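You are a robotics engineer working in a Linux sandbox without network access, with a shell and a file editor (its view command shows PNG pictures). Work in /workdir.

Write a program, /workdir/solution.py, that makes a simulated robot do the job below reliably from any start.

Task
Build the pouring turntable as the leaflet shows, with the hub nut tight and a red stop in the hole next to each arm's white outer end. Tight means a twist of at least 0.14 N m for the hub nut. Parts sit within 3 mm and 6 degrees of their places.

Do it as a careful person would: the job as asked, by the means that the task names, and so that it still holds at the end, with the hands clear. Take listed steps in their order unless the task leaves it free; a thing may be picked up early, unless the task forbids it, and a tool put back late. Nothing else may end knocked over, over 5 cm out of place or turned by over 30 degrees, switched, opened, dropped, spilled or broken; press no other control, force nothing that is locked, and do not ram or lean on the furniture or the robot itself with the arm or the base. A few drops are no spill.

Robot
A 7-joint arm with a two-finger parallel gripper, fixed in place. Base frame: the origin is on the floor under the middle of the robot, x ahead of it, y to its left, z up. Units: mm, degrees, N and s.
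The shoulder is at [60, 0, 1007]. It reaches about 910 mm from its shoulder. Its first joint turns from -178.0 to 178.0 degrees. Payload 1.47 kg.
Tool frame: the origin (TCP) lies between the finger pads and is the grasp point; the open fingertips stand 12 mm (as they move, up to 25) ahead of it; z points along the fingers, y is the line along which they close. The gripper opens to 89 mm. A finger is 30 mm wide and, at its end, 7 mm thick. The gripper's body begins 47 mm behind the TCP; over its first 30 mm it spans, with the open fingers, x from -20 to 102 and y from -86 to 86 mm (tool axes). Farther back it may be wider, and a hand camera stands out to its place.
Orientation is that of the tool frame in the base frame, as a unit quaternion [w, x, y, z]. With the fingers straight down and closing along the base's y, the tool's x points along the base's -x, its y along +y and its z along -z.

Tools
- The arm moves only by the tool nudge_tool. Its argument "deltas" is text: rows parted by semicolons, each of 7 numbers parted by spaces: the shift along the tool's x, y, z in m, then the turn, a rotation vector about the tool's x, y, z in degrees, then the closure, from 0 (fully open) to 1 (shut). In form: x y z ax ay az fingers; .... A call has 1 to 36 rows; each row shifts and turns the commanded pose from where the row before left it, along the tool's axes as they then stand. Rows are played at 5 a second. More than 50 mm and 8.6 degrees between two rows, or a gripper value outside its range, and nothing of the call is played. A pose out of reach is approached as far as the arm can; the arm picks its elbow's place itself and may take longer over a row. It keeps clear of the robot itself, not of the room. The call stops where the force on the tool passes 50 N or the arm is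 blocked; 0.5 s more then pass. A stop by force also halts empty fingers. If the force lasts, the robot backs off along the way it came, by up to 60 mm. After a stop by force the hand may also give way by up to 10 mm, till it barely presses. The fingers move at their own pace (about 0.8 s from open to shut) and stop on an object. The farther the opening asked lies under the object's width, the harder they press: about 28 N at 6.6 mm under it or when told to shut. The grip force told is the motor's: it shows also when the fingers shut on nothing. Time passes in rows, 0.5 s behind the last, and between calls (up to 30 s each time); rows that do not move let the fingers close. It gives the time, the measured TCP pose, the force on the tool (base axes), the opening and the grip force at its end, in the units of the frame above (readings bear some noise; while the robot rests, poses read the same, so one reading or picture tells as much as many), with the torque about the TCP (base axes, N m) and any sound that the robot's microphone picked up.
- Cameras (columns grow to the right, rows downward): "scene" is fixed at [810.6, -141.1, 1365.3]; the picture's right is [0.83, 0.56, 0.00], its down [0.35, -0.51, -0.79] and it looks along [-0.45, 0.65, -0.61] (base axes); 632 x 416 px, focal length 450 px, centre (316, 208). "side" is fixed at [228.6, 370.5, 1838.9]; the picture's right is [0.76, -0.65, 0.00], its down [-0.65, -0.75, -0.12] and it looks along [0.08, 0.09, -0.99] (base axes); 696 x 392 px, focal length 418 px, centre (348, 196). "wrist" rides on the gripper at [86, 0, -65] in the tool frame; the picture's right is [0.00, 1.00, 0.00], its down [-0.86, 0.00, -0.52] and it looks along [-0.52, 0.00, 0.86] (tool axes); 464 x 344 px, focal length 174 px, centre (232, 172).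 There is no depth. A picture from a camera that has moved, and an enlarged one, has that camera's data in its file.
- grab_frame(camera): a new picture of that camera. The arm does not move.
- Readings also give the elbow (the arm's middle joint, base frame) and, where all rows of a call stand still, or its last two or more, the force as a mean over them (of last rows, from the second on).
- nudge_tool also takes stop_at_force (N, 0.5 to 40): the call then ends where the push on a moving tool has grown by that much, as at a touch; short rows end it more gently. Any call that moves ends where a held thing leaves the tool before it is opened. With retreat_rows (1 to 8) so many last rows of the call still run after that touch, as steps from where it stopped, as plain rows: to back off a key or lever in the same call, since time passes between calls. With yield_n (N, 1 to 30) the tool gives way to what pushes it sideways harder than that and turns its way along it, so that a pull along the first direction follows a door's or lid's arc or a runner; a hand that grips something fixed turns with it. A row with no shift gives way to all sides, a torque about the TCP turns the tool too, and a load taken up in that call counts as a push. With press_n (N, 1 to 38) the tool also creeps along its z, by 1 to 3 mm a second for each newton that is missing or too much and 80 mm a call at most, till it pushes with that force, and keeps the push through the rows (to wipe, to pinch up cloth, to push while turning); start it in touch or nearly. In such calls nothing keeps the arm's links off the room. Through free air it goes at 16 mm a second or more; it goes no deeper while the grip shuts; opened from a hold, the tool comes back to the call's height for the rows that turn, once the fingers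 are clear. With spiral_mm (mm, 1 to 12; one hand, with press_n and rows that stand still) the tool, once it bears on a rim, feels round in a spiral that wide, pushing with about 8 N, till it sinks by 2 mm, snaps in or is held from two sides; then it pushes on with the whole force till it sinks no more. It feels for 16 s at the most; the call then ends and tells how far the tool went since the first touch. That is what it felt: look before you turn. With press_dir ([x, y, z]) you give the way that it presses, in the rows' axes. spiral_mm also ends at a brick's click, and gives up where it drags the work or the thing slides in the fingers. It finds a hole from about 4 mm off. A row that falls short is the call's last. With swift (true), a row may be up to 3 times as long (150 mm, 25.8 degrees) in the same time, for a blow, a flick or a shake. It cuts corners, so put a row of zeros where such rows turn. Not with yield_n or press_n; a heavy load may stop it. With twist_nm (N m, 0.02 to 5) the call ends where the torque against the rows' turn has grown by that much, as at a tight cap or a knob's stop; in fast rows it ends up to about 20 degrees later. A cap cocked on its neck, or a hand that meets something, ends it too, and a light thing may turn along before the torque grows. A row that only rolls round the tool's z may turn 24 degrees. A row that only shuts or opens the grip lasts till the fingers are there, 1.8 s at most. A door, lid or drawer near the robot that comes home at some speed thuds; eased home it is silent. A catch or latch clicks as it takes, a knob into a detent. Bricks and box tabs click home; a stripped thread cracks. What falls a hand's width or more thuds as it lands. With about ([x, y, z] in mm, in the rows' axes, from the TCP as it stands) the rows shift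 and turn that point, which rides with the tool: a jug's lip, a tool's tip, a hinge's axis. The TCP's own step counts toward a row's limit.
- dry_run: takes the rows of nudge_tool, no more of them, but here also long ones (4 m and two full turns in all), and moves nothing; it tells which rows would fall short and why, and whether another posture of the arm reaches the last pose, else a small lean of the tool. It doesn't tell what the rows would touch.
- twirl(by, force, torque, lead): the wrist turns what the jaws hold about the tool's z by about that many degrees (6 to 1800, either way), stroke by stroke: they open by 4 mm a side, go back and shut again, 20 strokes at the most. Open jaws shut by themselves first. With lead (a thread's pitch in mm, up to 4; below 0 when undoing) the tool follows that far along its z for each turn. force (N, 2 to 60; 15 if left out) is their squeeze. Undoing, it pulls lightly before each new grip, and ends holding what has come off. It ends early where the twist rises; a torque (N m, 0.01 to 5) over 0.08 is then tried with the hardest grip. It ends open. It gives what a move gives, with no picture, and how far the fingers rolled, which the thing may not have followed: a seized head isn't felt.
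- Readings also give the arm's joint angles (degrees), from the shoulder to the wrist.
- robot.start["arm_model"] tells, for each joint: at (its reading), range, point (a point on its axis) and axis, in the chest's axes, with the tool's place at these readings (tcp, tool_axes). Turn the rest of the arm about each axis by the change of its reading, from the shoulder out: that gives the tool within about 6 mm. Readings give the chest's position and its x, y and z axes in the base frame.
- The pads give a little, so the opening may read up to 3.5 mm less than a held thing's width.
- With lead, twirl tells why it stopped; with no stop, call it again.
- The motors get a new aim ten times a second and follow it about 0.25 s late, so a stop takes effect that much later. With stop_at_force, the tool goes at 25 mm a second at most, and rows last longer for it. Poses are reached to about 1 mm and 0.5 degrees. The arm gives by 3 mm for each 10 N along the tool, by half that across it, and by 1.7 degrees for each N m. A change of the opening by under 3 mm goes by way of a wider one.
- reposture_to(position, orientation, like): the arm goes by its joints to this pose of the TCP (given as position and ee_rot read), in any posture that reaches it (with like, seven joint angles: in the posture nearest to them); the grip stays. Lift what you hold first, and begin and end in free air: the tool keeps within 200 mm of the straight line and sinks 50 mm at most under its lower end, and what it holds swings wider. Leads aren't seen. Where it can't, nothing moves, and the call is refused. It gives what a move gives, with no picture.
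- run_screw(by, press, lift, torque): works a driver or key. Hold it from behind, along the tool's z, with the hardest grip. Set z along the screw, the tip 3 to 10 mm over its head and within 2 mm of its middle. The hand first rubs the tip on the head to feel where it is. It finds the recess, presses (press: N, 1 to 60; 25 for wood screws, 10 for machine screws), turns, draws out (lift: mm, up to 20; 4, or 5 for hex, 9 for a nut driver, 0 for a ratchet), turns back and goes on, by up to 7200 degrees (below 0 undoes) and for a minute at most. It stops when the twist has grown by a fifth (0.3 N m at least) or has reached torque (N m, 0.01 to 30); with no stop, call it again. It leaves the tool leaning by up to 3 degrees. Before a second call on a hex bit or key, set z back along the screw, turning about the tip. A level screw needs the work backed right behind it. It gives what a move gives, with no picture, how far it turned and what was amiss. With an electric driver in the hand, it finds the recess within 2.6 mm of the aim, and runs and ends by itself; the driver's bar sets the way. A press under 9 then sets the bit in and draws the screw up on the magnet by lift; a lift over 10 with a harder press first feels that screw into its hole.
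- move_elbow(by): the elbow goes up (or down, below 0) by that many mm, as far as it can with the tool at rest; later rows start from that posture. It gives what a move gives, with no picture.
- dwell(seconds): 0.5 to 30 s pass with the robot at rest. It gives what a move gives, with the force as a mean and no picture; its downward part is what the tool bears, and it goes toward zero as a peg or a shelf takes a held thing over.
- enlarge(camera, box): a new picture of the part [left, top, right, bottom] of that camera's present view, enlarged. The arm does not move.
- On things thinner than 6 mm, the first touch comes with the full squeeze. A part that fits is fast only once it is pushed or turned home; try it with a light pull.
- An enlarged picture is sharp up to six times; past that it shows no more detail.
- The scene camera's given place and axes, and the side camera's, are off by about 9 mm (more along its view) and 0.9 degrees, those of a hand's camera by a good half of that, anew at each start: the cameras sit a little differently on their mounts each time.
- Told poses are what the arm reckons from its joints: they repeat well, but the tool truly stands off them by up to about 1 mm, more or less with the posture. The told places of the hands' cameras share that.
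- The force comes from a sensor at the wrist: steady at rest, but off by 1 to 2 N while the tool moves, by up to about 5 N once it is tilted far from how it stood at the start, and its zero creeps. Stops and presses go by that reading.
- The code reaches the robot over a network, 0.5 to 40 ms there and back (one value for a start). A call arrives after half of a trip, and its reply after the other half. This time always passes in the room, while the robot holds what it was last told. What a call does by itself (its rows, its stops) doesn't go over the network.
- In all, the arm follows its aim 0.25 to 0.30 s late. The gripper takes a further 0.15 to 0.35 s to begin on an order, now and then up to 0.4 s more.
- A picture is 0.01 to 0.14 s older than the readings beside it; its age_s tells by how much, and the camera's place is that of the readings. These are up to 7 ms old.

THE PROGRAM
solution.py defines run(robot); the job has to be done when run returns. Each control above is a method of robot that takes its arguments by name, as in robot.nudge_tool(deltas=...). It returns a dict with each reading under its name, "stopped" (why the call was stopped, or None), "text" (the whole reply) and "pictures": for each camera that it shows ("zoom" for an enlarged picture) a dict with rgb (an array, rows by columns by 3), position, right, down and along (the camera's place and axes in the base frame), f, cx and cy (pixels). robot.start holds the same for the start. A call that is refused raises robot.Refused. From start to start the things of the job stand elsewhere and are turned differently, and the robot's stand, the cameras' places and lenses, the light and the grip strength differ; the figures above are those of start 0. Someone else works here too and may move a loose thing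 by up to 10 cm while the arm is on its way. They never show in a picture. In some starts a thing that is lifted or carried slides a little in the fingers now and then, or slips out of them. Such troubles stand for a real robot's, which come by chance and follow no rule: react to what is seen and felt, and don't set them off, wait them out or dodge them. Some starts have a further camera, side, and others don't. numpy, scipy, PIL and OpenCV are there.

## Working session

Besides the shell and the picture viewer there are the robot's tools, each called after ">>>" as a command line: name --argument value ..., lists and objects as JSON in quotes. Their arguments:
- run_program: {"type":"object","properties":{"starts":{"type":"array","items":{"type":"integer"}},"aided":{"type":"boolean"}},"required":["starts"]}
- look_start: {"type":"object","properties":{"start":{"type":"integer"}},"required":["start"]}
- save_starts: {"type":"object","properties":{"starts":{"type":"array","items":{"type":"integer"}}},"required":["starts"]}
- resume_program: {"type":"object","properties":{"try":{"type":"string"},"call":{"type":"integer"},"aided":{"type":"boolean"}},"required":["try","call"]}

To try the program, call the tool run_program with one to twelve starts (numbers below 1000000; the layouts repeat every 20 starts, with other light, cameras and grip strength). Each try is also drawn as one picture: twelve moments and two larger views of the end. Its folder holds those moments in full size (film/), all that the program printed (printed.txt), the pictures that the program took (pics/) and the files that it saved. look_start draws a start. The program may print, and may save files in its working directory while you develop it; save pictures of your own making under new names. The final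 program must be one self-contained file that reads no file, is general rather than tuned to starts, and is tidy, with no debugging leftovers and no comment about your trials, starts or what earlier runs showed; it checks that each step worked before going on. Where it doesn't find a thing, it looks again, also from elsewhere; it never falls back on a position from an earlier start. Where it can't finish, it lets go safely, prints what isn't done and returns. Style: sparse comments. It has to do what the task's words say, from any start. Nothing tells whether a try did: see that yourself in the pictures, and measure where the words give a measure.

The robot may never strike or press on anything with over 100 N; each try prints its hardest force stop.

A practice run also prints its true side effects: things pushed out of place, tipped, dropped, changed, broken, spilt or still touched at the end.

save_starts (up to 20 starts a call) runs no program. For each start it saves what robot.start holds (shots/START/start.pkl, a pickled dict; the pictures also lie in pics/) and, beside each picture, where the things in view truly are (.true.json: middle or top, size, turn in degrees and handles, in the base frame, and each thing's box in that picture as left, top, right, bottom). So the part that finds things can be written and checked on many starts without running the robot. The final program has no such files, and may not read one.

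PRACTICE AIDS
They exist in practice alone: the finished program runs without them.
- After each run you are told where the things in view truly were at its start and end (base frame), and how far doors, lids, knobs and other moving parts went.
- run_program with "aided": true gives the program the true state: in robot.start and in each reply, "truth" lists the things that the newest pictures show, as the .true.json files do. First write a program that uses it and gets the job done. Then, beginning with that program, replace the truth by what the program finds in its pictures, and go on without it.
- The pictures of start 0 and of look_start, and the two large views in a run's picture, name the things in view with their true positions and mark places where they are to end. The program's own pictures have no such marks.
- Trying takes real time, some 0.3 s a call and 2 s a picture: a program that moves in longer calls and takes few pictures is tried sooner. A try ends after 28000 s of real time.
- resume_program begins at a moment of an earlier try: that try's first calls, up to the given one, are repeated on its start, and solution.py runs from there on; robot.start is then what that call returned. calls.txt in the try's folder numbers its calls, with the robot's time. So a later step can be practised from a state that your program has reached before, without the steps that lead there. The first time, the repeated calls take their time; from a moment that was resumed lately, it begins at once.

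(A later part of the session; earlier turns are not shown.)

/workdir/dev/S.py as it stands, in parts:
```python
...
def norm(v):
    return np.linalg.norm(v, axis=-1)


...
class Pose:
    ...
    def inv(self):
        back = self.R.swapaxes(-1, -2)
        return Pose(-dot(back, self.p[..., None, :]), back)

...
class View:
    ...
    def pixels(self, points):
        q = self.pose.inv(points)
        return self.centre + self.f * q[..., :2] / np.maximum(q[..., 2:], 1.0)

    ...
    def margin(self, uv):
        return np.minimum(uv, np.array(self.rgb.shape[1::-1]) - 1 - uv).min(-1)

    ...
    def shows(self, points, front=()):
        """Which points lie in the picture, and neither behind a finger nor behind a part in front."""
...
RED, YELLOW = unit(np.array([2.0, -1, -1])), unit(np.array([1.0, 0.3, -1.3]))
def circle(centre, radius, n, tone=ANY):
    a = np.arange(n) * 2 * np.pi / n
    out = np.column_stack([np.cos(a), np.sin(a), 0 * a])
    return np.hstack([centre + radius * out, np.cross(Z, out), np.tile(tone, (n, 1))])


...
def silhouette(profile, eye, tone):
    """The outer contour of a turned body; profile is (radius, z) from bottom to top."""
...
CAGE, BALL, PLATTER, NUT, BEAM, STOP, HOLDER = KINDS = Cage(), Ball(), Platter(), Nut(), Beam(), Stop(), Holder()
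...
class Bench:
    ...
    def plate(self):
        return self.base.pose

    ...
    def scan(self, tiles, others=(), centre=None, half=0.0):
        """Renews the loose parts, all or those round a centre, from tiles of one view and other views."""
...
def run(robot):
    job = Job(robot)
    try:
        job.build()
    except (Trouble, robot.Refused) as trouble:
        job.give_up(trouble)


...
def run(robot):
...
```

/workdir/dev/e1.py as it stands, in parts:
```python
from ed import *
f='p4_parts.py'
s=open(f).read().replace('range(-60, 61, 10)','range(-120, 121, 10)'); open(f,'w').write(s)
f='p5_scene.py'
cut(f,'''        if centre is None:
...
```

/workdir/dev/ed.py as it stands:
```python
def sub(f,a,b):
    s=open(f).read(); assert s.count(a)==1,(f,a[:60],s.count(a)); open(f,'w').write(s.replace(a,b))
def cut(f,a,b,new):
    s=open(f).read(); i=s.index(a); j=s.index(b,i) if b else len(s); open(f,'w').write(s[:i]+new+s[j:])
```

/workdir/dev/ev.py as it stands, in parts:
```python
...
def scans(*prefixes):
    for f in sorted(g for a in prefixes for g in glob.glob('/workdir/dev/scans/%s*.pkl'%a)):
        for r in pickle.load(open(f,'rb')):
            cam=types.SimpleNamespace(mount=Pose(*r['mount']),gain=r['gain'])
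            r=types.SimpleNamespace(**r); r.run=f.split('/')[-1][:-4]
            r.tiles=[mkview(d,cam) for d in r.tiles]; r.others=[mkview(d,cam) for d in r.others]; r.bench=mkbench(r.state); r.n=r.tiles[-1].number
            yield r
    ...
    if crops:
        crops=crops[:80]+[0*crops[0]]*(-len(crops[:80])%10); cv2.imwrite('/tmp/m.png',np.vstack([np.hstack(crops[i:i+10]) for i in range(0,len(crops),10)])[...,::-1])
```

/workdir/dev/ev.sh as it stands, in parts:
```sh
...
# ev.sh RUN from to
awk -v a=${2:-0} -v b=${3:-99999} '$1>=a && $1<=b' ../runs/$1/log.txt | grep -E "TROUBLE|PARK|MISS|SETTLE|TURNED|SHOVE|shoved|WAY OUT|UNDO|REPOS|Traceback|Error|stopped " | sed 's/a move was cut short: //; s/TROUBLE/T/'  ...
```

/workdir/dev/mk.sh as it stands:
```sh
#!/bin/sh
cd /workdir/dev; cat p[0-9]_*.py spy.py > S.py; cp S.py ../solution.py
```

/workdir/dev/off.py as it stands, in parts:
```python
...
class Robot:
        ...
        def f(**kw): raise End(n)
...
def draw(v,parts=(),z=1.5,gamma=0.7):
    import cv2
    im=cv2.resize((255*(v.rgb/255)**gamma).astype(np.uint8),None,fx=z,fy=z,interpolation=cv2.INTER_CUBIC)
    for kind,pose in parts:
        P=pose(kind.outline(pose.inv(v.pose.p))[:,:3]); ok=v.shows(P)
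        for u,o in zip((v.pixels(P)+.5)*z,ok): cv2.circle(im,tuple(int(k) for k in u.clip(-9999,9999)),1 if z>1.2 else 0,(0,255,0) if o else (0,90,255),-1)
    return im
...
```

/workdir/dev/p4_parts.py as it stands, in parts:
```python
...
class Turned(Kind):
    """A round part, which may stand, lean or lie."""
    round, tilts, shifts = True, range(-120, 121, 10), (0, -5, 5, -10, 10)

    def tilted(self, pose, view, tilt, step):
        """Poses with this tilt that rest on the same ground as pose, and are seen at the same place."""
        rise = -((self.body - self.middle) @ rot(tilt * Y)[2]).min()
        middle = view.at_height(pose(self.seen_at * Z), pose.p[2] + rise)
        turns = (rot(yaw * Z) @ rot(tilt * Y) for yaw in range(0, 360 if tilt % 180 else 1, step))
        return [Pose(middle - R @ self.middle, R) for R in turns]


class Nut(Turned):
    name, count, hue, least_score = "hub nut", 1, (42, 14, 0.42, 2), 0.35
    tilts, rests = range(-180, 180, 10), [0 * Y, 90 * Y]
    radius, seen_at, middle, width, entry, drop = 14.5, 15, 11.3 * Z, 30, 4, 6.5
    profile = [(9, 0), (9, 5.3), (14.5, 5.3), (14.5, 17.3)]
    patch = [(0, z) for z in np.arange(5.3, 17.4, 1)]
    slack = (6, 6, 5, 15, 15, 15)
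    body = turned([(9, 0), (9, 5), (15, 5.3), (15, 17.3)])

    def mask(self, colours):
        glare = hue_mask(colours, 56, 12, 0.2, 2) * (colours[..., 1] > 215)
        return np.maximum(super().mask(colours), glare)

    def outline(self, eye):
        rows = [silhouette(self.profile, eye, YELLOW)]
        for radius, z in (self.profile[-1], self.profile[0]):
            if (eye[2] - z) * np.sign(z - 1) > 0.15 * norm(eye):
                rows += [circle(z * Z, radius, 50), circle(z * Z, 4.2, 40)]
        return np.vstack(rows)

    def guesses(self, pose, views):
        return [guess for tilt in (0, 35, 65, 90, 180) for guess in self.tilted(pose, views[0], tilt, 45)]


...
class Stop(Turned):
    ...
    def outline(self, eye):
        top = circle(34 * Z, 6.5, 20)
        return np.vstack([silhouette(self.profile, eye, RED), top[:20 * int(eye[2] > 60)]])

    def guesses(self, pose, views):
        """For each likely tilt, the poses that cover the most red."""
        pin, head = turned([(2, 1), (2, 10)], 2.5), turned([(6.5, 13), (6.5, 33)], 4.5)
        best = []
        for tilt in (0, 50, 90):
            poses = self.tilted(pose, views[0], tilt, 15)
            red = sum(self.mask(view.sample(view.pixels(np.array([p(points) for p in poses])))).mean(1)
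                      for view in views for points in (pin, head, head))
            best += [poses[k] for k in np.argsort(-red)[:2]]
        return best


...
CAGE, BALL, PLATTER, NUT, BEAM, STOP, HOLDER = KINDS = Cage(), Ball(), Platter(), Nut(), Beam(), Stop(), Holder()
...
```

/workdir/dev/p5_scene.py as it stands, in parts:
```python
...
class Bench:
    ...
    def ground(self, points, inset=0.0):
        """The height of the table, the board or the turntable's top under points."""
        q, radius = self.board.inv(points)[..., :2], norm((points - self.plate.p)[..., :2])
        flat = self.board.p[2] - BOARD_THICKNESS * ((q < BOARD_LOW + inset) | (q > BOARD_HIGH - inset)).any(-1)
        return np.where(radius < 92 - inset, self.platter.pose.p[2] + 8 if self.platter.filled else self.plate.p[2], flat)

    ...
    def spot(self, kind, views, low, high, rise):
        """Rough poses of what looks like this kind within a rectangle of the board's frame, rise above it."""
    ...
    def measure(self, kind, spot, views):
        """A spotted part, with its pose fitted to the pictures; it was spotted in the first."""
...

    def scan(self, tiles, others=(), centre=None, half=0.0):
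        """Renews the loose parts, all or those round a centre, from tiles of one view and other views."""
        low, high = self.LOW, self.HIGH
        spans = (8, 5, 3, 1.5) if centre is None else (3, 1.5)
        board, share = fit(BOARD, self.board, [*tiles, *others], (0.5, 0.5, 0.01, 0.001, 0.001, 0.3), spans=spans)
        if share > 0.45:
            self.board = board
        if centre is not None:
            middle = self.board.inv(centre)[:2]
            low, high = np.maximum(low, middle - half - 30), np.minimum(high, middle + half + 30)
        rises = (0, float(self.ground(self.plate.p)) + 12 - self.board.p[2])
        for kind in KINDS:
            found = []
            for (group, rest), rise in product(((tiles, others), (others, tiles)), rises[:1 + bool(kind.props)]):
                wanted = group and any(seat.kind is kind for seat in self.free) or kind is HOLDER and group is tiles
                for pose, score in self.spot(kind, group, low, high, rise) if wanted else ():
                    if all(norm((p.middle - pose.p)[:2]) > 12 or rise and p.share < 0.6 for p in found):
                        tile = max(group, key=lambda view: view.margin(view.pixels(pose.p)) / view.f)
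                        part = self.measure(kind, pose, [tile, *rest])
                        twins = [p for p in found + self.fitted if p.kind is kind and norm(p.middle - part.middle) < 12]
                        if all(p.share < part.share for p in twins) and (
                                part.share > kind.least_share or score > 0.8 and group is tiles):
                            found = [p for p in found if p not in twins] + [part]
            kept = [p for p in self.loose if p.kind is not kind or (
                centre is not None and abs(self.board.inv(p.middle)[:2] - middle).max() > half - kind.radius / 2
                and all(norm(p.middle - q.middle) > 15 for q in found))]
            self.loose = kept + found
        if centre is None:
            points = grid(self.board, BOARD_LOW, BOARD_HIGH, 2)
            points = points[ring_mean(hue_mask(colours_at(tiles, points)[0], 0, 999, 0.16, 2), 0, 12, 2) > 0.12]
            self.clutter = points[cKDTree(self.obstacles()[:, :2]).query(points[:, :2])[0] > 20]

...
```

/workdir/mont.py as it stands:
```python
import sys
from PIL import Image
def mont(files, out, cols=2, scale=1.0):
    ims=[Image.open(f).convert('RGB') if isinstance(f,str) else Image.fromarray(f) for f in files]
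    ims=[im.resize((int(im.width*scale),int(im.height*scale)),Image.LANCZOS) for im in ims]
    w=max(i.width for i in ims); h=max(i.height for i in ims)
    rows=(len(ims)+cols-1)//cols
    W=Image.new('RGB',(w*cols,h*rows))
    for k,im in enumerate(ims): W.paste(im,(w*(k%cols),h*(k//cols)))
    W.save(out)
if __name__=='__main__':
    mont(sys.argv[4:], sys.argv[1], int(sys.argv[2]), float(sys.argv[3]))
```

```bash
cd /workdir/dev; sed -i "s/^DROPS=.*/DROPS={'cage':(.4,1),'platter':(.4,1),'hub nut':(.5,1),'arm':(.6,3)}/" spy.py; cat p[0-9]_*.py spy.py > ../solution.py; cp ../solution.py S023.py; diff S.py S023.py | head -5
```

```text
1846c1846
< DROPS={'ball':(.35,4)}
---
> DROPS={'cage':(.4,1),'platter':(.4,1),'hub nut':(.5,1),'arm':(.6,3)}
```

>>> run_program --starts '[46,24,36,39]' --aided true

```text
start 46: the program ran to its end; ended at 1080 s after 593 calls; force stops 0; side effects: none; picture: runs/023_start46/film.png
truly, at the start (base frame, mm): ball cage middle [713.0, 427.0, 749.0], turned -69.0 degrees; steel ball middle [691.0, 273.0, 750.0], turned -101.0 degrees; steel ball middle [428.0, 426.0, 750.0], turned 149.0 degrees; steel ball middle [681.0, 162.0, 750.0], turned -111.0 degrees; steel ball middle [400.0, 320.0, 739.0], turned -4.0 degrees; steel ball middle [738.0, 243.0, 750.0], turned -89.0 degrees; steel ball middle [502.0, 289.0, 750.0], turned -136.0 degrees; turntable platter middle [328.0, 765.0, 756.0], turned -46.0 degrees; turntable arm middle [159.0, 682.0, 748.0], turned 45.0 degrees; canvas stop middle [267.0, 461.0, 747.0], turned -12.0 degrees; turntable arm middle [200.0, 641.0, 748.0], turned 45.0 degrees; canvas stop middle [365.0, 419.0, 758.0], turned -114.0 degrees; turntable arm middle [241.0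, 600.0, 748.0], turned 45.0 degrees; canvas stop middle [343.0, 375.0, 747.0], turned -33.0 degrees; turntable arm middle [282.0, 559.0, 748.0], turned 45.0 degrees; canvas stop middle [426.0, 369.0, 760.0], turned -45.0 degrees
truly, at the end (base frame, mm): ball cage middle [495.0, 523.0, 769.0], turned -45.0 degrees; steel ball middle [478.0, 457.0, 770.0], turned -79.0 degrees; steel ball middle [448.0, 571.0, 770.0], turned 159.0 degrees; steel ball middle [561.0, 540.0, 770.0], turned -70.0 degrees; steel ball middle [513.0, 589.0, 770.0], turned 5.0 degrees; steel ball middle [430.0, 506.0, 770.0], turned -48.0 degrees; steel ball middle [544.0, 475.0, 770.0], turned -126.0 degrees; turntable platter middle [495.0, 524.0, 795.0], turned 0.0 degrees; turntable arm middle [578.0, 523.0, 795.0], turned 0.0 degrees; canvas stop middle [495.0, 647.0, 807.0], turned 39.0 degrees; turntable arm middle [495.0, 441.0, 795.0], turned -90.0 degrees; canvas stop middle [618.0, 523.0, 807.0], turned 149.0 degrees; turntable arm middle [412.0, 523.0, 795.0], turned -180.0 degrees; canvas stop middle [371.0, 523.0, 807.0], turned -22.0 degrees; turntable arm middle [495.0, 607.0, 795.0], turned 90.0 degrees; canvas stop middle [495.0, 401.0, 807.0], turned -45.0 degrees

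start 24: the program ran to its end; ended at 927 s after 516 calls; force stops 0; side effects: none; picture: runs/023_start24/film.png
truly, at the start (base frame, mm): ball cage middle [575.0, 350.0, 749.0], turned -144.0 degrees; steel ball middle [627.0, 154.0, 750.0], turned -120.0 degrees; steel ball middle [518.0, 545.0, 750.0], turned 35.0 degrees; steel ball middle [433.0, 143.0, 739.0], turned -112.0 degrees; steel ball middle [491.0, 129.0, 750.0], turned -137.0 degrees; steel ball middle [356.0, 295.0, 750.0], turned -160.0 degrees; steel ball middle [469.0, 156.0, 750.0], turned 141.0 degrees; turntable platter middle [189.0, 766.0, 756.0], turned 142.0 degrees; turntable arm middle [36.0, 682.0, 748.0], turned 137.0 degrees; canvas stop middle [203.0, 417.0, 758.0], turned -24.0 degrees; turntable arm middle [94.0, 606.0, 748.0], turned 45.0 degrees; canvas stop middle [240.0, 379.0, 758.0], turned 37.0 degrees; turntable arm middle [135.0, 565.0, 748.0], turned 45.0 degrees; canvas stop middle [259.0, 329.0, 747.0], turned -161.0 degrees; turntable arm middle [176.0, 524.0, 748.0], turned 45.0 degrees; canvas stop middle [314.0, 361.0, 758.0], turned 3.0 degrees
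truly, at the end (base frame, mm): ball cage middle [389.0, 487.0, 769.0], turned -114.0 degrees; steel ball middle [456.0, 493.0, 770.0], turned -69.0 degrees; steel ball middle [349.0, 543.0, 770.0], turned -87.0 degrees; steel ball middle [417.0, 549.0, 770.0], turned -92.0 degrees; steel ball middle [428.0, 432.0, 770.0], turned -77.0 degrees; steel ball middle [360.0, 425.0, 770.0], turned -150.0 degrees; steel ball middle [321.0, 480.0, 770.0], turned -179.0 degrees; turntable platter middle [388.0, 487.0, 795.0], turned 179.0 degrees; turntable arm middle [472.0, 486.0, 795.0], turned -1.0 degrees; canvas stop middle [391.0, 611.0, 807.0], turned -10.0 degrees; turntable arm middle [306.0, 489.0, 795.0], turned 179.0 degrees; canvas stop middle [265.0, 489.0, 807.0], turned 54.0 degrees; turntable arm middle [390.0, 571.0, 795.0], turned 88.0 degrees; canvas stop middle [387.0, 364.0, 807.0], turned -164.0 degrees; turntable arm middle [388.0, 404.0, 795.0], turned -91.0 degrees; canvas stop middle [512.0, 486.0, 807.0], turned -97.0 degrees

start 36: the program ran to its end; ended at 892 s after 474 calls; force stops 0; side effects: none; picture: runs/023_start36/film.png
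truly, at the start (base frame, mm): ball cage middle [589.0, 312.0, 749.0], turned 144.0 degrees; steel ball middle [396.0, 248.0, 750.0], turned 54.0 degrees; steel ball middle [284.0, 238.0, 739.0], turned 114.0 degrees; steel ball middle [406.0, 406.0, 750.0], turned 114.0 degrees; steel ball middle [469.0, 241.0, 750.0], turned 75.0 degrees; steel ball middle [436.0, 101.0, 750.0], turned -78.0 degrees; steel ball middle [365.0, 366.0, 750.0], turned -16.0 degrees; turntable platter middle [162.0, 707.0, 756.0], turned -45.0 degrees; turntable arm middle [-87.0, 677.0, 748.0], turned -114.0 degrees; canvas stop middle [192.0, 544.0, 758.0], turned 68.0 degrees; turntable arm middle [23.0, 606.0, 748.0], turned 45.0 degrees; canvas stop middle [124.0, 391.0, 747.0], turned 151.0 degrees; turntable arm middle [64.0, 565.0, 748.0], turned 45.0 degrees; canvas stop middle [223.0, 347.0, 758.0], turned -163.0 degrees; turntable arm middle [105.0, 524.0, 748.0], turned 45.0 degrees; canvas stop middle [291.0, 347.0, 758.0], turned -60.0 degrees
truly, at the end (base frame, mm): ball cage middle [318.0, 487.0, 769.0], turned 155.0 degrees; steel ball middle [311.0, 555.0, 770.0], turned 83.0 degrees; steel ball middle [374.0, 526.0, 770.0], turned 124.0 degrees; steel ball middle [379.0, 458.0, 770.0], turned 164.0 degrees; steel ball middle [324.0, 420.0, 770.0], turned 95.0 degrees; steel ball middle [261.0, 448.0, 770.0], turned -28.0 degrees; steel ball middle [257.0, 516.0, 770.0], turned -6.0 degrees; turntable platter middle [318.0, 487.0, 795.0], turned 0.0 degrees; turntable arm middle [235.0, 487.0, 795.0], turned 180.0 degrees; canvas stop middle [441.0, 488.0, 807.0], turned 41.0 degrees; turntable arm middle [401.0, 487.0, 795.0], turned 0.0 degrees; canvas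 stop middle [318.0, 363.0, 807.0], turned 168.0 degrees; turntable arm middle [318.0, 404.0, 795.0], turned -90.0 degrees; canvas stop middle [194.0, 488.0, 807.0], turned 123.0 degrees; turntable arm middle [318.0, 570.0, 795.0], turned 90.0 degrees; canvas stop middle [318.0, 611.0, 807.0], turned 171.0 degrees

start 39: the program ran to its end; ended at 968 s after 509 calls; force stops 0; side effects: none; picture: runs/023_start39/film.png
truly, at the start (base frame, mm): ball cage middle [660.0, 308.0, 749.0], turned -31.0 degrees; steel ball middle [518.0, 204.0, 750.0], turned -58.0 degrees; steel ball middle [559.0, 144.0, 750.0], turned -127.0 degrees; steel ball middle [451.0, 379.0, 750.0], turned 70.0 degrees; steel ball middle [462.0, 82.0, 750.0], turned -41.0 degrees; steel ball middle [368.0, 153.0, 739.0], turned -43.0 degrees; steel ball middle [366.0, 224.0, 750.0], turned -166.0 degrees; turntable platter middle [202.0, 707.0, 756.0], turned 39.0 degrees; turntable arm middle [-52.0, 655.0, 748.0], turned 49.0 degrees; canvas stop middle [231.0, 517.0, 758.0], turned -107.0 degrees; turntable arm middle [8.0, 548.0, 748.0], turned -178.0 degrees; canvas stop middle [223.0, 404.0, 758.0], turned 0.0 degrees; turntable arm middle [100.0, 530.0, 748.0], turned 45.0 degrees; canvas stop middle [184.0, 321.0, 747.0], turned -46.0 degrees; turntable arm middle [141.0, 489.0, 748.0], turned 45.0 degrees; canvas stop middle [255.0, 288.0, 758.0], turned -37.0 degrees
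truly, at the end (base frame, mm): ball cage middle [353.0, 452.0, 769.0], turned 106.0 degrees; steel ball middle [420.0, 435.0, 770.0], turned -28.0 degrees; steel ball middle [306.0, 403.0, 770.0], turned -86.0 degrees; steel ball middle [371.0, 386.0, 770.0], turned 141.0 degrees; steel ball middle [287.0, 468.0, 770.0], turned 10.0 degrees; steel ball middle [335.0, 518.0, 770.0], turned -23.0 degrees; steel ball middle [401.0, 501.0, 770.0], turned -146.0 degrees; turntable platter middle [353.0, 452.0, 795.0], turned 0.0 degrees; turntable arm middle [353.0, 369.0, 795.0], turned -89.0 degrees; canvas stop middle [354.0, 330.0, 807.0], turned -137.0 degrees; turntable arm middle [436.0, 453.0, 795.0], turned 0.0 degrees; canvas stop middle [353.0, 576.0, 807.0], turned 7.0 degrees; turntable arm middle [270.0, 451.0, 795.0], turned -179.0 degrees; canvas stop middle [476.0, 453.0, 807.0], turned -49.0 degrees; turntable arm middle [353.0, 535.0, 795.0], turned 90.0 degrees; canvas stop middle [231.0, 451.0, 807.0], turned -34.0 degrees
```

```bash
cd /workdir/dev; sed -i 's/|Traceback/|ADOPTED|UNWIND|Traceback/; s/ | sed .s\/a move/ | grep -v " lower \\|it sank\\|twist at" | sed '"'"'s\/a move/' ev.sh; cat ev.sh | head -3 | cut -c1-330; for r in 46 24 36 39; do echo == $r; ./ev.sh 023_start$r | grep -v "stopped nudge_tool INJ"; done; grep calibrated ../runs/023_start46/log.txt; cat /tmp/bash_jobs.1000/c5459a2fa583/stdout
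```

```text
#!/bin/bash
# ev.sh RUN from to
awk -v a=${2:-0} -v b=${3:-99999} '$1>=a && $1<=b' ../runs/$1/log.txt | grep -E "TROUBLE|PARK|MISS|SETTLE|TURNED|SHOVE|shoved|WAY OUT|UNDO|REPOS|ADOPTED|UNWIND|Traceback|Error|stopped " | grep -v " lower \|it sank\|twist at" | sed 's/a move was cut short: //; s/TROUBLE/T/' | cut -c1-100 | awk '{k=$0; sub(/^ *[0-9]+ +[0-9]+ /,"",
== 46
 29   37 T the cage has moved
 34   42 T the cage is no longer there
206  305 T the hub nut is no longer there
217  323 PARK [488.6 331.8 778.6] 0.00 90.00
236  358 PARK [497.  319.2 773.5] 60.00 0.00
237  361   stopped nudge_tool stopped in row 9: the held thing left the tool; the commanded pose is 
237  361 T stopped in row 9: the held thing left the tool; the commanded pose is now the measured on
266  410 T INJECTED at row 6: left the tool
293  460 PARK [635.1 360.6 772.8] 60.00 0.00
345  718 T INJECTED at row 2: left the tool
374  762 T INJECTED at row 7: left the tool
441  860 T INJECTED at row 2: left the tool
== 24
 33   45 T INJECTED at row 2: left the tool
 58   78 T the grip missed the cage
267  553 T INJECTED at row 1: left the tool
315  624 T INJECTED at row 0: left the tool
345  672 T INJECTED at row 6: left the tool
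409  768 T the arm is no longer there
== 36
 35   47 T INJECTED at row 5: left the tool
231  348 T INJECTED at row 0: left the tool
307  636   stopped nudge_tool stopped in row 2: the held thing left the tool; the commanded pose is 
307  636 T stopped in row 2: the held thing left the tool; the commanded pose is now the measured on
== 39
240  539 T INJECTED at row 18: left the tool
268  591 PARK [479.7 311.5 776.5] 45.00 45.00
269  594 T INJECTED at row 4: left the tool
298  648 PARK [480.5 311.1 775.5] 45.00 45.00
300  649   stopped nudge_tool stopped in row 1: the held thing left the tool; the commanded pose is 
300  649 T stopped in row 1: the held thing left the tool; the commanded pose is now the measured on
335  708 PARK [480.3 311.3 775.5] 45.00 45.00
337  712 T INJECTED at row 3: left the tool
 13   17 calibrated [493.7 522.2 762. ] 0.97 [-3.2 -1.9 19.4]
2400 things 242 faults 1348 s
2400 things 286 faults 1566 s
46
```

```bash
cd /workdir/dev; python - <<'EOF'
import re,collections
def load(f):
    d=collections.defaultdict(list)
    for l in open(f):
        m=re.match(r'(start\d+) (\d+) (insp|surv) (MISS|FALSE \S+|err .*? sh\S+) (\w+) \[(.*)\]',l)
        if m: d[m[1],m[2],m[3],m[4].split()[0],m[5]].append((m[4],' '.join(m[6].split())))
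    return d
a,b=load('/tmp/before.txt'),load('/tmp/after.txt')
for k in sorted(set(a)|set(b)):
    if len(a.get(k,[]))!=len(b.get(k,[])): print(*k,'|',a.get(k,''),'->',b.get(k,''))
for d in a,b: print(sorted(collections.Counter((k[2],k[3],k[4]) for k in d for _ in d[k]).items()))
EOF
```

```text
start24 417 surv FALSE arm |  -> [('FALSE 0.96', '50. 46. 68.')]
start24 434 insp FALSE arm |  -> [('FALSE 0.91', '50. 46. 67.')]
start24 442 surv FALSE arm |  -> [('FALSE 0.96', '50. 46. 68.')]
start24 453 insp FALSE arm |  -> [('FALSE 0.92', '50. 46. 67.')]
start24 499 surv FALSE arm |  -> [('FALSE 0.95', '50. 46. 68.')]
start24 507 insp FALSE arm |  -> [('FALSE 0.86', '50. 46. 68.')]
start24 549 surv FALSE arm |  -> [('FALSE 0.95', '50. 46. 67.')]
start24 569 insp FALSE arm |  -> [('FALSE 0.96', '50. 46. 67.')]
start24 576 surv FALSE arm |  -> [('FALSE 0.96', '50. 45. 68.')]
start24 584 insp FALSE arm |  -> [('FALSE 0.88', '49. 46. 68.')]
start24 627 surv FALSE arm |  -> [('FALSE 0.96', '50. 45. 68.')]
start24 635 insp FALSE arm |  -> [('FALSE 0.93', '50. 46. 68.')]
start24 678 surv FALSE arm |  -> [('FALSE 0.96', '50. 46. 68.')]
start24 686 insp FALSE arm |  -> [('FALSE 0.91', '50. 46. 68.')]
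start27 334 surv FALSE arm |  -> [('FALSE 0.69', '-128. -22. 25.')]
start27 399 surv FALSE arm |  -> [('FALSE 0.61', '-104. -24. 56.')]
start27 407 insp FALSE arm |  -> [('FALSE 0.47', '-125. 4. 31.')]
start27 437 insp FALSE arm |  -> [('FALSE 0.57', '-125. 3. 7.')]
start27 439 surv FALSE arm |  -> [('FALSE 0.66', '-103. -25. 60.')]
start27 479 surv FALSE arm |  -> [('FALSE 0.72', '-128. -24. 23.')]
start27 487 insp FALSE arm |  -> [('FALSE 0.49', '-113. -12. 27.')]
start28 346 surv FALSE arm |  -> [('FALSE 0.80', '-105. -39. 118.')]
start28 413 surv FALSE arm |  -> [('FALSE 0.53', '-131. -33. 7.')]
start30 339 surv FALSE arm |  -> [('FALSE 0.61', '-105. -49. 63.')]
start30 389 insp FALSE arm |  -> [('FALSE 0.47', '-120. -35. 7.')]
start36 232 insp FALSE platter |  -> [('FALSE 0.99', '-82. 18. 51.')]
start36 282 insp FALSE platter |  -> [('FALSE 0.99', '-82. 18. 51.')]
start36 296 insp FALSE platter |  -> [('FALSE 0.55', '-81. 16. 51.')]
start36 333 insp FALSE platter |  -> [('FALSE 0.99', '-82. 18. 51.')]
start36 366 insp FALSE arm |  -> [('FALSE 0.50', '-116. -31. 17.')]
start36 383 insp FALSE platter |  -> [('FALSE 0.99', '-82. 18. 51.')]
start36 434 insp FALSE platter |  -> [('FALSE 0.97', '-82. 18. 51.')]
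start36 486 insp FALSE platter |  -> [('FALSE 0.98', '-82. 18. 51.')]
start39 214 insp FALSE platter |  -> [('FALSE 0.99', '-0. -0. 47.')]
start39 229 insp FALSE platter |  -> [('FALSE 0.96', '-79. 20. 51.')]
start39 233 insp FALSE platter |  -> [('FALSE 0.94', '-0. -0. 47.')]
start39 246 insp FALSE platter |  -> [('FALSE 0.99', '0. -0. 47.')]
start39 304 insp FALSE platter |  -> [('FALSE 0.98', '0. -0. 47.')]
start39 320 insp FALSE platter |  -> [('FALSE 0.93', '-0. -1. 47.')]
start39 334 insp FALSE platter |  -> [('FALSE 1.00', '-79. 20. 51.')]
start39 385 insp FALSE platter |  -> [('FALSE 0.98', '-79. 20. 51.')]
start39 414 insp FALSE platter |  -> [('FALSE 0.99', '0. -0. 47.')]
start39 471 insp FALSE platter |  -> [('FALSE 0.98', '0. -0. 47.')]
start39 475 insp FALSE platter |  -> [('FALSE 0.96', '0. -0. 47.')]
[(('insp', 'FALSE', 'arm'), 11), (('insp', 'FALSE', 'ball'), 35), (('insp', 'FALSE', 'platter'), 4), (('insp', 'FALSE', 'stop'), 8), (('insp', 'MISS', 'stop'), 28), (('insp', 'err', 'arm'), 10), (('insp', 'err', 'ball'), 4), (('insp', 'err', 'stop'), 17), (('surv', 'FALSE', 'arm'), 5), (('surv', 'FALSE', 'ball'), 36), (('surv', 'FALSE', 'platter'), 18), (('surv', 'FALSE', 'stop'), 7), (('surv', 'MISS', 'arm'), 9), (('surv', 'MISS', 'stop'), 15), (('surv', 'err', 'arm'), 12), (('surv', 'err', 'ball'), 9), (('surv', 'err', 'stop'), 14)]
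[(('insp', 'FALSE', 'arm'), 23), (('insp', 'FALSE', 'ball'), 35), (('insp', 'FALSE', 'platter'), 22), (('insp', 'FALSE', 'stop'), 8), (('insp', 'MISS', 'stop'), 28), (('insp', 'err', 'arm'), 10), (('insp', 'err', 'ball'), 4), (('insp', 'err', 'stop'), 17), (('surv', 'FALSE', 'arm'), 19), (('surv', 'FALSE', 'ball'), 36), (('surv', 'FALSE', 'platter'), 18), (('surv', 'FALSE', 'stop'), 7), (('surv', 'MISS', 'arm'), 9), (('surv', 'MISS', 'stop'), 15), (('surv', 'err', 'arm'), 12), (('surv', 'err', 'ball'), 9), (('surv', 'err', 'stop'), 14)]
```

```bash
cd /workdir/dev; cat > t16.py <<'EOF'
from ev import *
S.KINDS=[BEAM]
want={('27',334),('27',399),('27',407),('27',437),('28',346),('30',339),('30',389),('36',366),('28',413)}
ims=[]
for r in scans('016_start27','016_start28','016_start30','016_start36','017_start27','017_start28','017_start30','017_start36'):
    if (r.run[-2:],r.n) in want:
        b=r.bench; old=list(b.loose); b.scan(r.tiles,r.others,r.centre,r.half)
        P=[p for p in b.loose if p not in old and p.kind is BEAM and norm((p.middle-b.plate.p)[:2])<170]
        if not P: continue
        print(r.run,r.n,[(b.board.inv(p.middle).round(),round(p.share,2)) for p in P],'T',[(b.board.inv(np.array(t['centre'])).round(),t['tilt']) for t in r.truth if 'arm' in t['name'] and norm((t['centre']-b.plate.p)[:2])<170])
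        c=P[0].middle; v=max(r.tiles,key=lambda v:v.margin(v.pixels(c))/v.f)
        im=cv2.resize(draw(v,[(BEAM,p.pose) for p in P],z=1.3),(464,344)); cv2.putText(im,'%s %d'%(r.run,r.n),(4,14),0,.5,(255,255,0),1); ims.append(im)
ims=ims[:9]; ims+=[0*ims[0]]*(-len(ims)%3)
cv2.imwrite('/tmp/m.png',np.vstack([np.hstack(ims[i:i+3]) for i in range(0,len(ims),3)])[...,::-1])
EOF
python t16.py | sed 's/array//g'
```

```text
016_start27 334 [(([-135.,   -1.,   12.]), 0.95), (([-128.,  -22.,   25.]), 0.69)] T [(([-133.,   -1.,   11.]), 90), (([-101.,  -19.,   13.]), 131)]
016_start27 399 [(([-135.,   -1.,   13.]), 0.95), (([-104.,  -24.,   56.]), 0.61)] T [(([-134.,   -1.,   11.]), 90), (([-101.,  -19.,   13.]), 131), (([-58.,  58.,  53.]), 0)]
016_start27 407 [(([-134.,   -1.,   12.]), 0.96), (([-102.,  -19.,   13.]), 0.92), (([-125.,    4.,   31.]), 0.47)] T [(([-134.,   -1.,   11.]), 90), (([-101.,  -19.,   13.]), 131), (([-58.,  58.,  53.]), 0)]
017_start27 437 [(([-137.,   17.,    7.]), 0.99), (([-125.,    3.,    7.]), 0.57)] T [(([-137.,   17.,    6.]), 0), (([61., 56., 53.]), 0), (([-55.,  62.,  53.]), 0)]
017_start28 346 [(([-143.,  -44.,    7.]), 0.96), (([-105.,  -39.,  118.]), 0.8)] T [(([-144.,  -44.,    6.]), 0), (([-60.,  60.,  53.]), 0)]
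017_start28 413 [(([-140.,  -57.,    7.]), 0.94), (([-131.,  -33.,    7.]), 0.53)] T [(([-61., -58.,  53.]), 0), (([58., 59., 53.]), 0), (([-141.,  -56.,    6.]), 0), (([-60.,  60.,  53.]), 0)]
017_start30 339 [(([-119.,  -66.,   37.]), 0.67), (([-105.,  -49.,   63.]), 0.61), (([-129.,  -17.,    8.]), 0.72)] T [(([-118.,  -61.,   30.]), 30), (([60., 58., 53.]), 0), (([-56.,  61.,  53.]), 0), (([-128.,  -15.,    6.]), 180)]
017_start30 389 [(([-129.,  -17.,    7.]), 0.99), (([-120.,  -35.,    7.]), 0.47)] T [(([-61., -56.,  53.]), 0), (([60., 58., 53.]), 0), (([-56.,  61.,  53.]), 0), (([-128.,  -16.,    6.]), 180)]
017_start36 366 [(([-118.,  -53.,   17.]), 0.98), (([-118.,   -3.,    8.]), 0.78), (([-116.,  -31.,   17.]), 0.5)] T [(([-118.,  -54.,   17.]), 15), (([59., 57., 53.]), 0), (([-119.,   -4.,    6.]), 0), (([-59.,  57.,  53.]), 0)]
```

View /tmp/m.png

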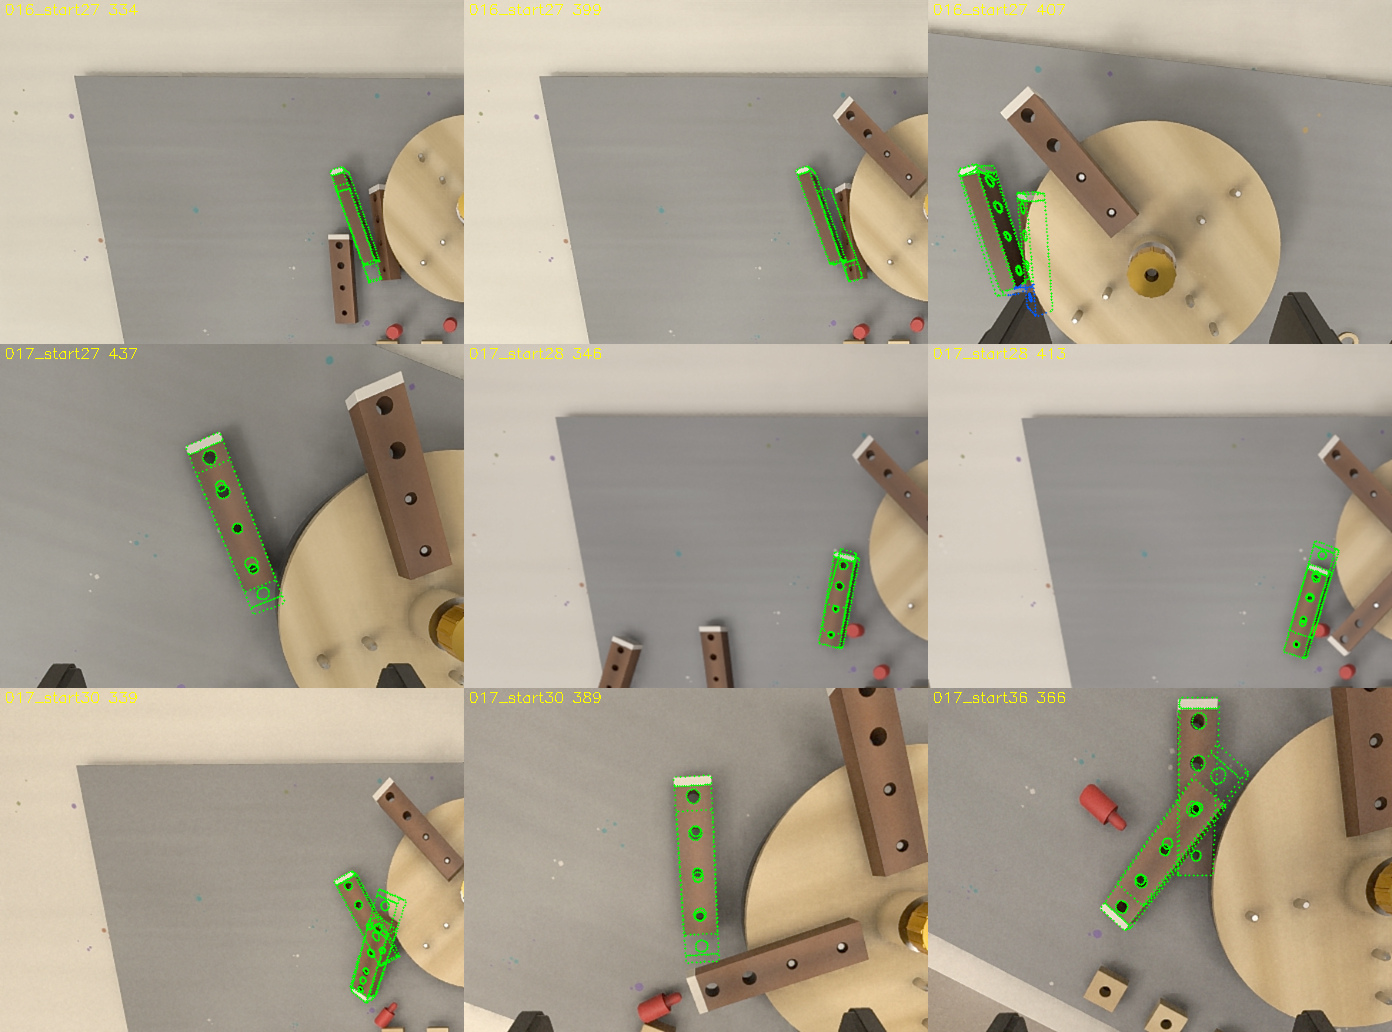

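```bash
cd /workdir/dev; python - <<'EOF'
from ed import *
cut('p5_scene.py','''        rises = (0, float''','''            kept = [p for p''','''        for kind in KINDS:
            found = self.find(kind, tiles, others, low, high)
''')
sub('p5_scene.py','''    def scan(self, tiles''','''    def find(self, kind, tiles, others, low, high):
        """The loose parts of a kind in a rectangle; the large ones are also sought at the turntable's height."""
        def same(part, view, better):
            body = part.body[view.shows(part.body)]
            return norm(better.middle - part.middle) < 12 or (
                len(body) and kind.props and view.shows(body, [better]).mean() < 0.4)

        wanted = any(seat.kind is kind for seat in self.free)
        rises = [0] + [self.ground(self.plate.p) + 12 - self.board.p[2]] * bool(kind.props)
        fits, found = [], []
        for (group, rest), rise in product(((tiles, others), (others, tiles)), rises):
            if group and wanted or kind is HOLDER and group is tiles:
                for pose, score in self.spot(kind, group, low, high, rise):
                    if all(norm((p.middle - pose.p)[:2]) > 12 or rise and p.share < 0.6 for p, _ in fits):
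                        tile = max(group, key=lambda view: view.margin(view.pixels(pose.p)) / view.f)
                        part = self.measure(kind, pose, [tile, *rest])
                        if part.share > kind.least_share or score > 0.8 and group is tiles:
                            fits.append((part, tile))
        for part, view in sorted(fits, key=lambda f: -f[0].share):
            if not any(same(part, view, better) for better in self.fitted + found if better.kind is kind):
                found.append(part)
        return found

    def scan(self, tiles''')
sub('p4_parts.py','''        for tilt in (0, 50, 90):
''','''        for tilt in (0, 50, 90, 180)[:2 + len(views)]:
''')
sub('p4_parts.py','''        top = circle(34 * Z, 6.5, 20)
        return np.vstack([silhouette(self.profile, eye, RED), top[:20 * int(eye[2] > 60)]])''','''        rows = [silhouette(self.profile, eye, RED)]
        if eye[2] > 60:
            rows += [circle(34 * Z, 6.5, 20)]
        if eye[2] < -0.8 * norm(eye):
            rows += [circle(0 * Z, 2.5, 8), circle(12 * Z, 4, 12)]
        return np.vstack(rows)''')
sub('p4_parts.py','''round, tilts, shifts = True, range(-120, 121, 10)''','''round, tilts, shifts = True, range(-180, 180, 10)''')
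sub('p4_parts.py','''    tilts, rests = range(-180, 180, 10), [0 * Y, 90 * Y]
''','''    rests = [0 * Y, 90 * Y]
''')
EOF
./mk.sh; (python ev.py stop 017 016 015 014 > /tmp/after_stop.txt 2>&1 &); python t16.py | sed 's/array//g' | cut -c1-130
```

```text
016_start27 334 [(([-135.,   -1.,   12.]), 0.95)] T [(([-133.,   -1.,   11.]), 90), (([-101.,  -19.,   13.]), 131)]
016_start27 399 [(([-135.,   -1.,   13.]), 0.95)] T [(([-134.,   -1.,   11.]), 90), (([-101.,  -19.,   13.]), 131), (([-58.,  58.,
016_start27 407 [(([-134.,   -1.,   12.]), 0.96), (([-102.,  -19.,   13.]), 0.92)] T [(([-134.,   -1.,   11.]), 90), (([-101.,  -1
017_start27 437 [(([-137.,   17.,    7.]), 0.99)] T [(([-137.,   17.,    6.]), 0), (([61., 56., 53.]), 0), (([-55.,  62.,  53.]), 
017_start28 346 [(([-143.,  -44.,    7.]), 0.96)] T [(([-144.,  -44.,    6.]), 0), (([-60.,  60.,  53.]), 0)]
017_start28 413 [(([-140.,  -57.,    7.]), 0.94)] T [(([-61., -58.,  53.]), 0), (([58., 59., 53.]), 0), (([-141.,  -56.,    6.]), 
017_start30 339 [(([-129.,  -17.,    8.]), 0.72), (([-119.,  -66.,   37.]), 0.67)] T [(([-118.,  -61.,   30.]), 30), (([60., 58., 
017_start30 389 [(([-129.,  -17.,    7.]), 0.99)] T [(([-61., -56.,  53.]), 0), (([60., 58., 53.]), 0), (([-56.,  61.,  53.]), 0),
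017_start36 366 [(([-118.,  -53.,   17.]), 0.98), (([-118.,   -3.,    8.]), 0.78)] T [(([-118.,  -54.,   17.]), 15), (([59., 57., 
```

```bash
cd /workdir/dev; sed -i "s/^DROPS=.*/DROPS={'cage':(.3,1),'platter':(.4,1),'hub nut':(.5,1),'arm':(.6,3),'stop':(.15,1)}/; s/^NODROP=.*/NODROP=[]/" spy.py; ./mk.sh; cp S.py S024.py
```

```text
(no output)
```

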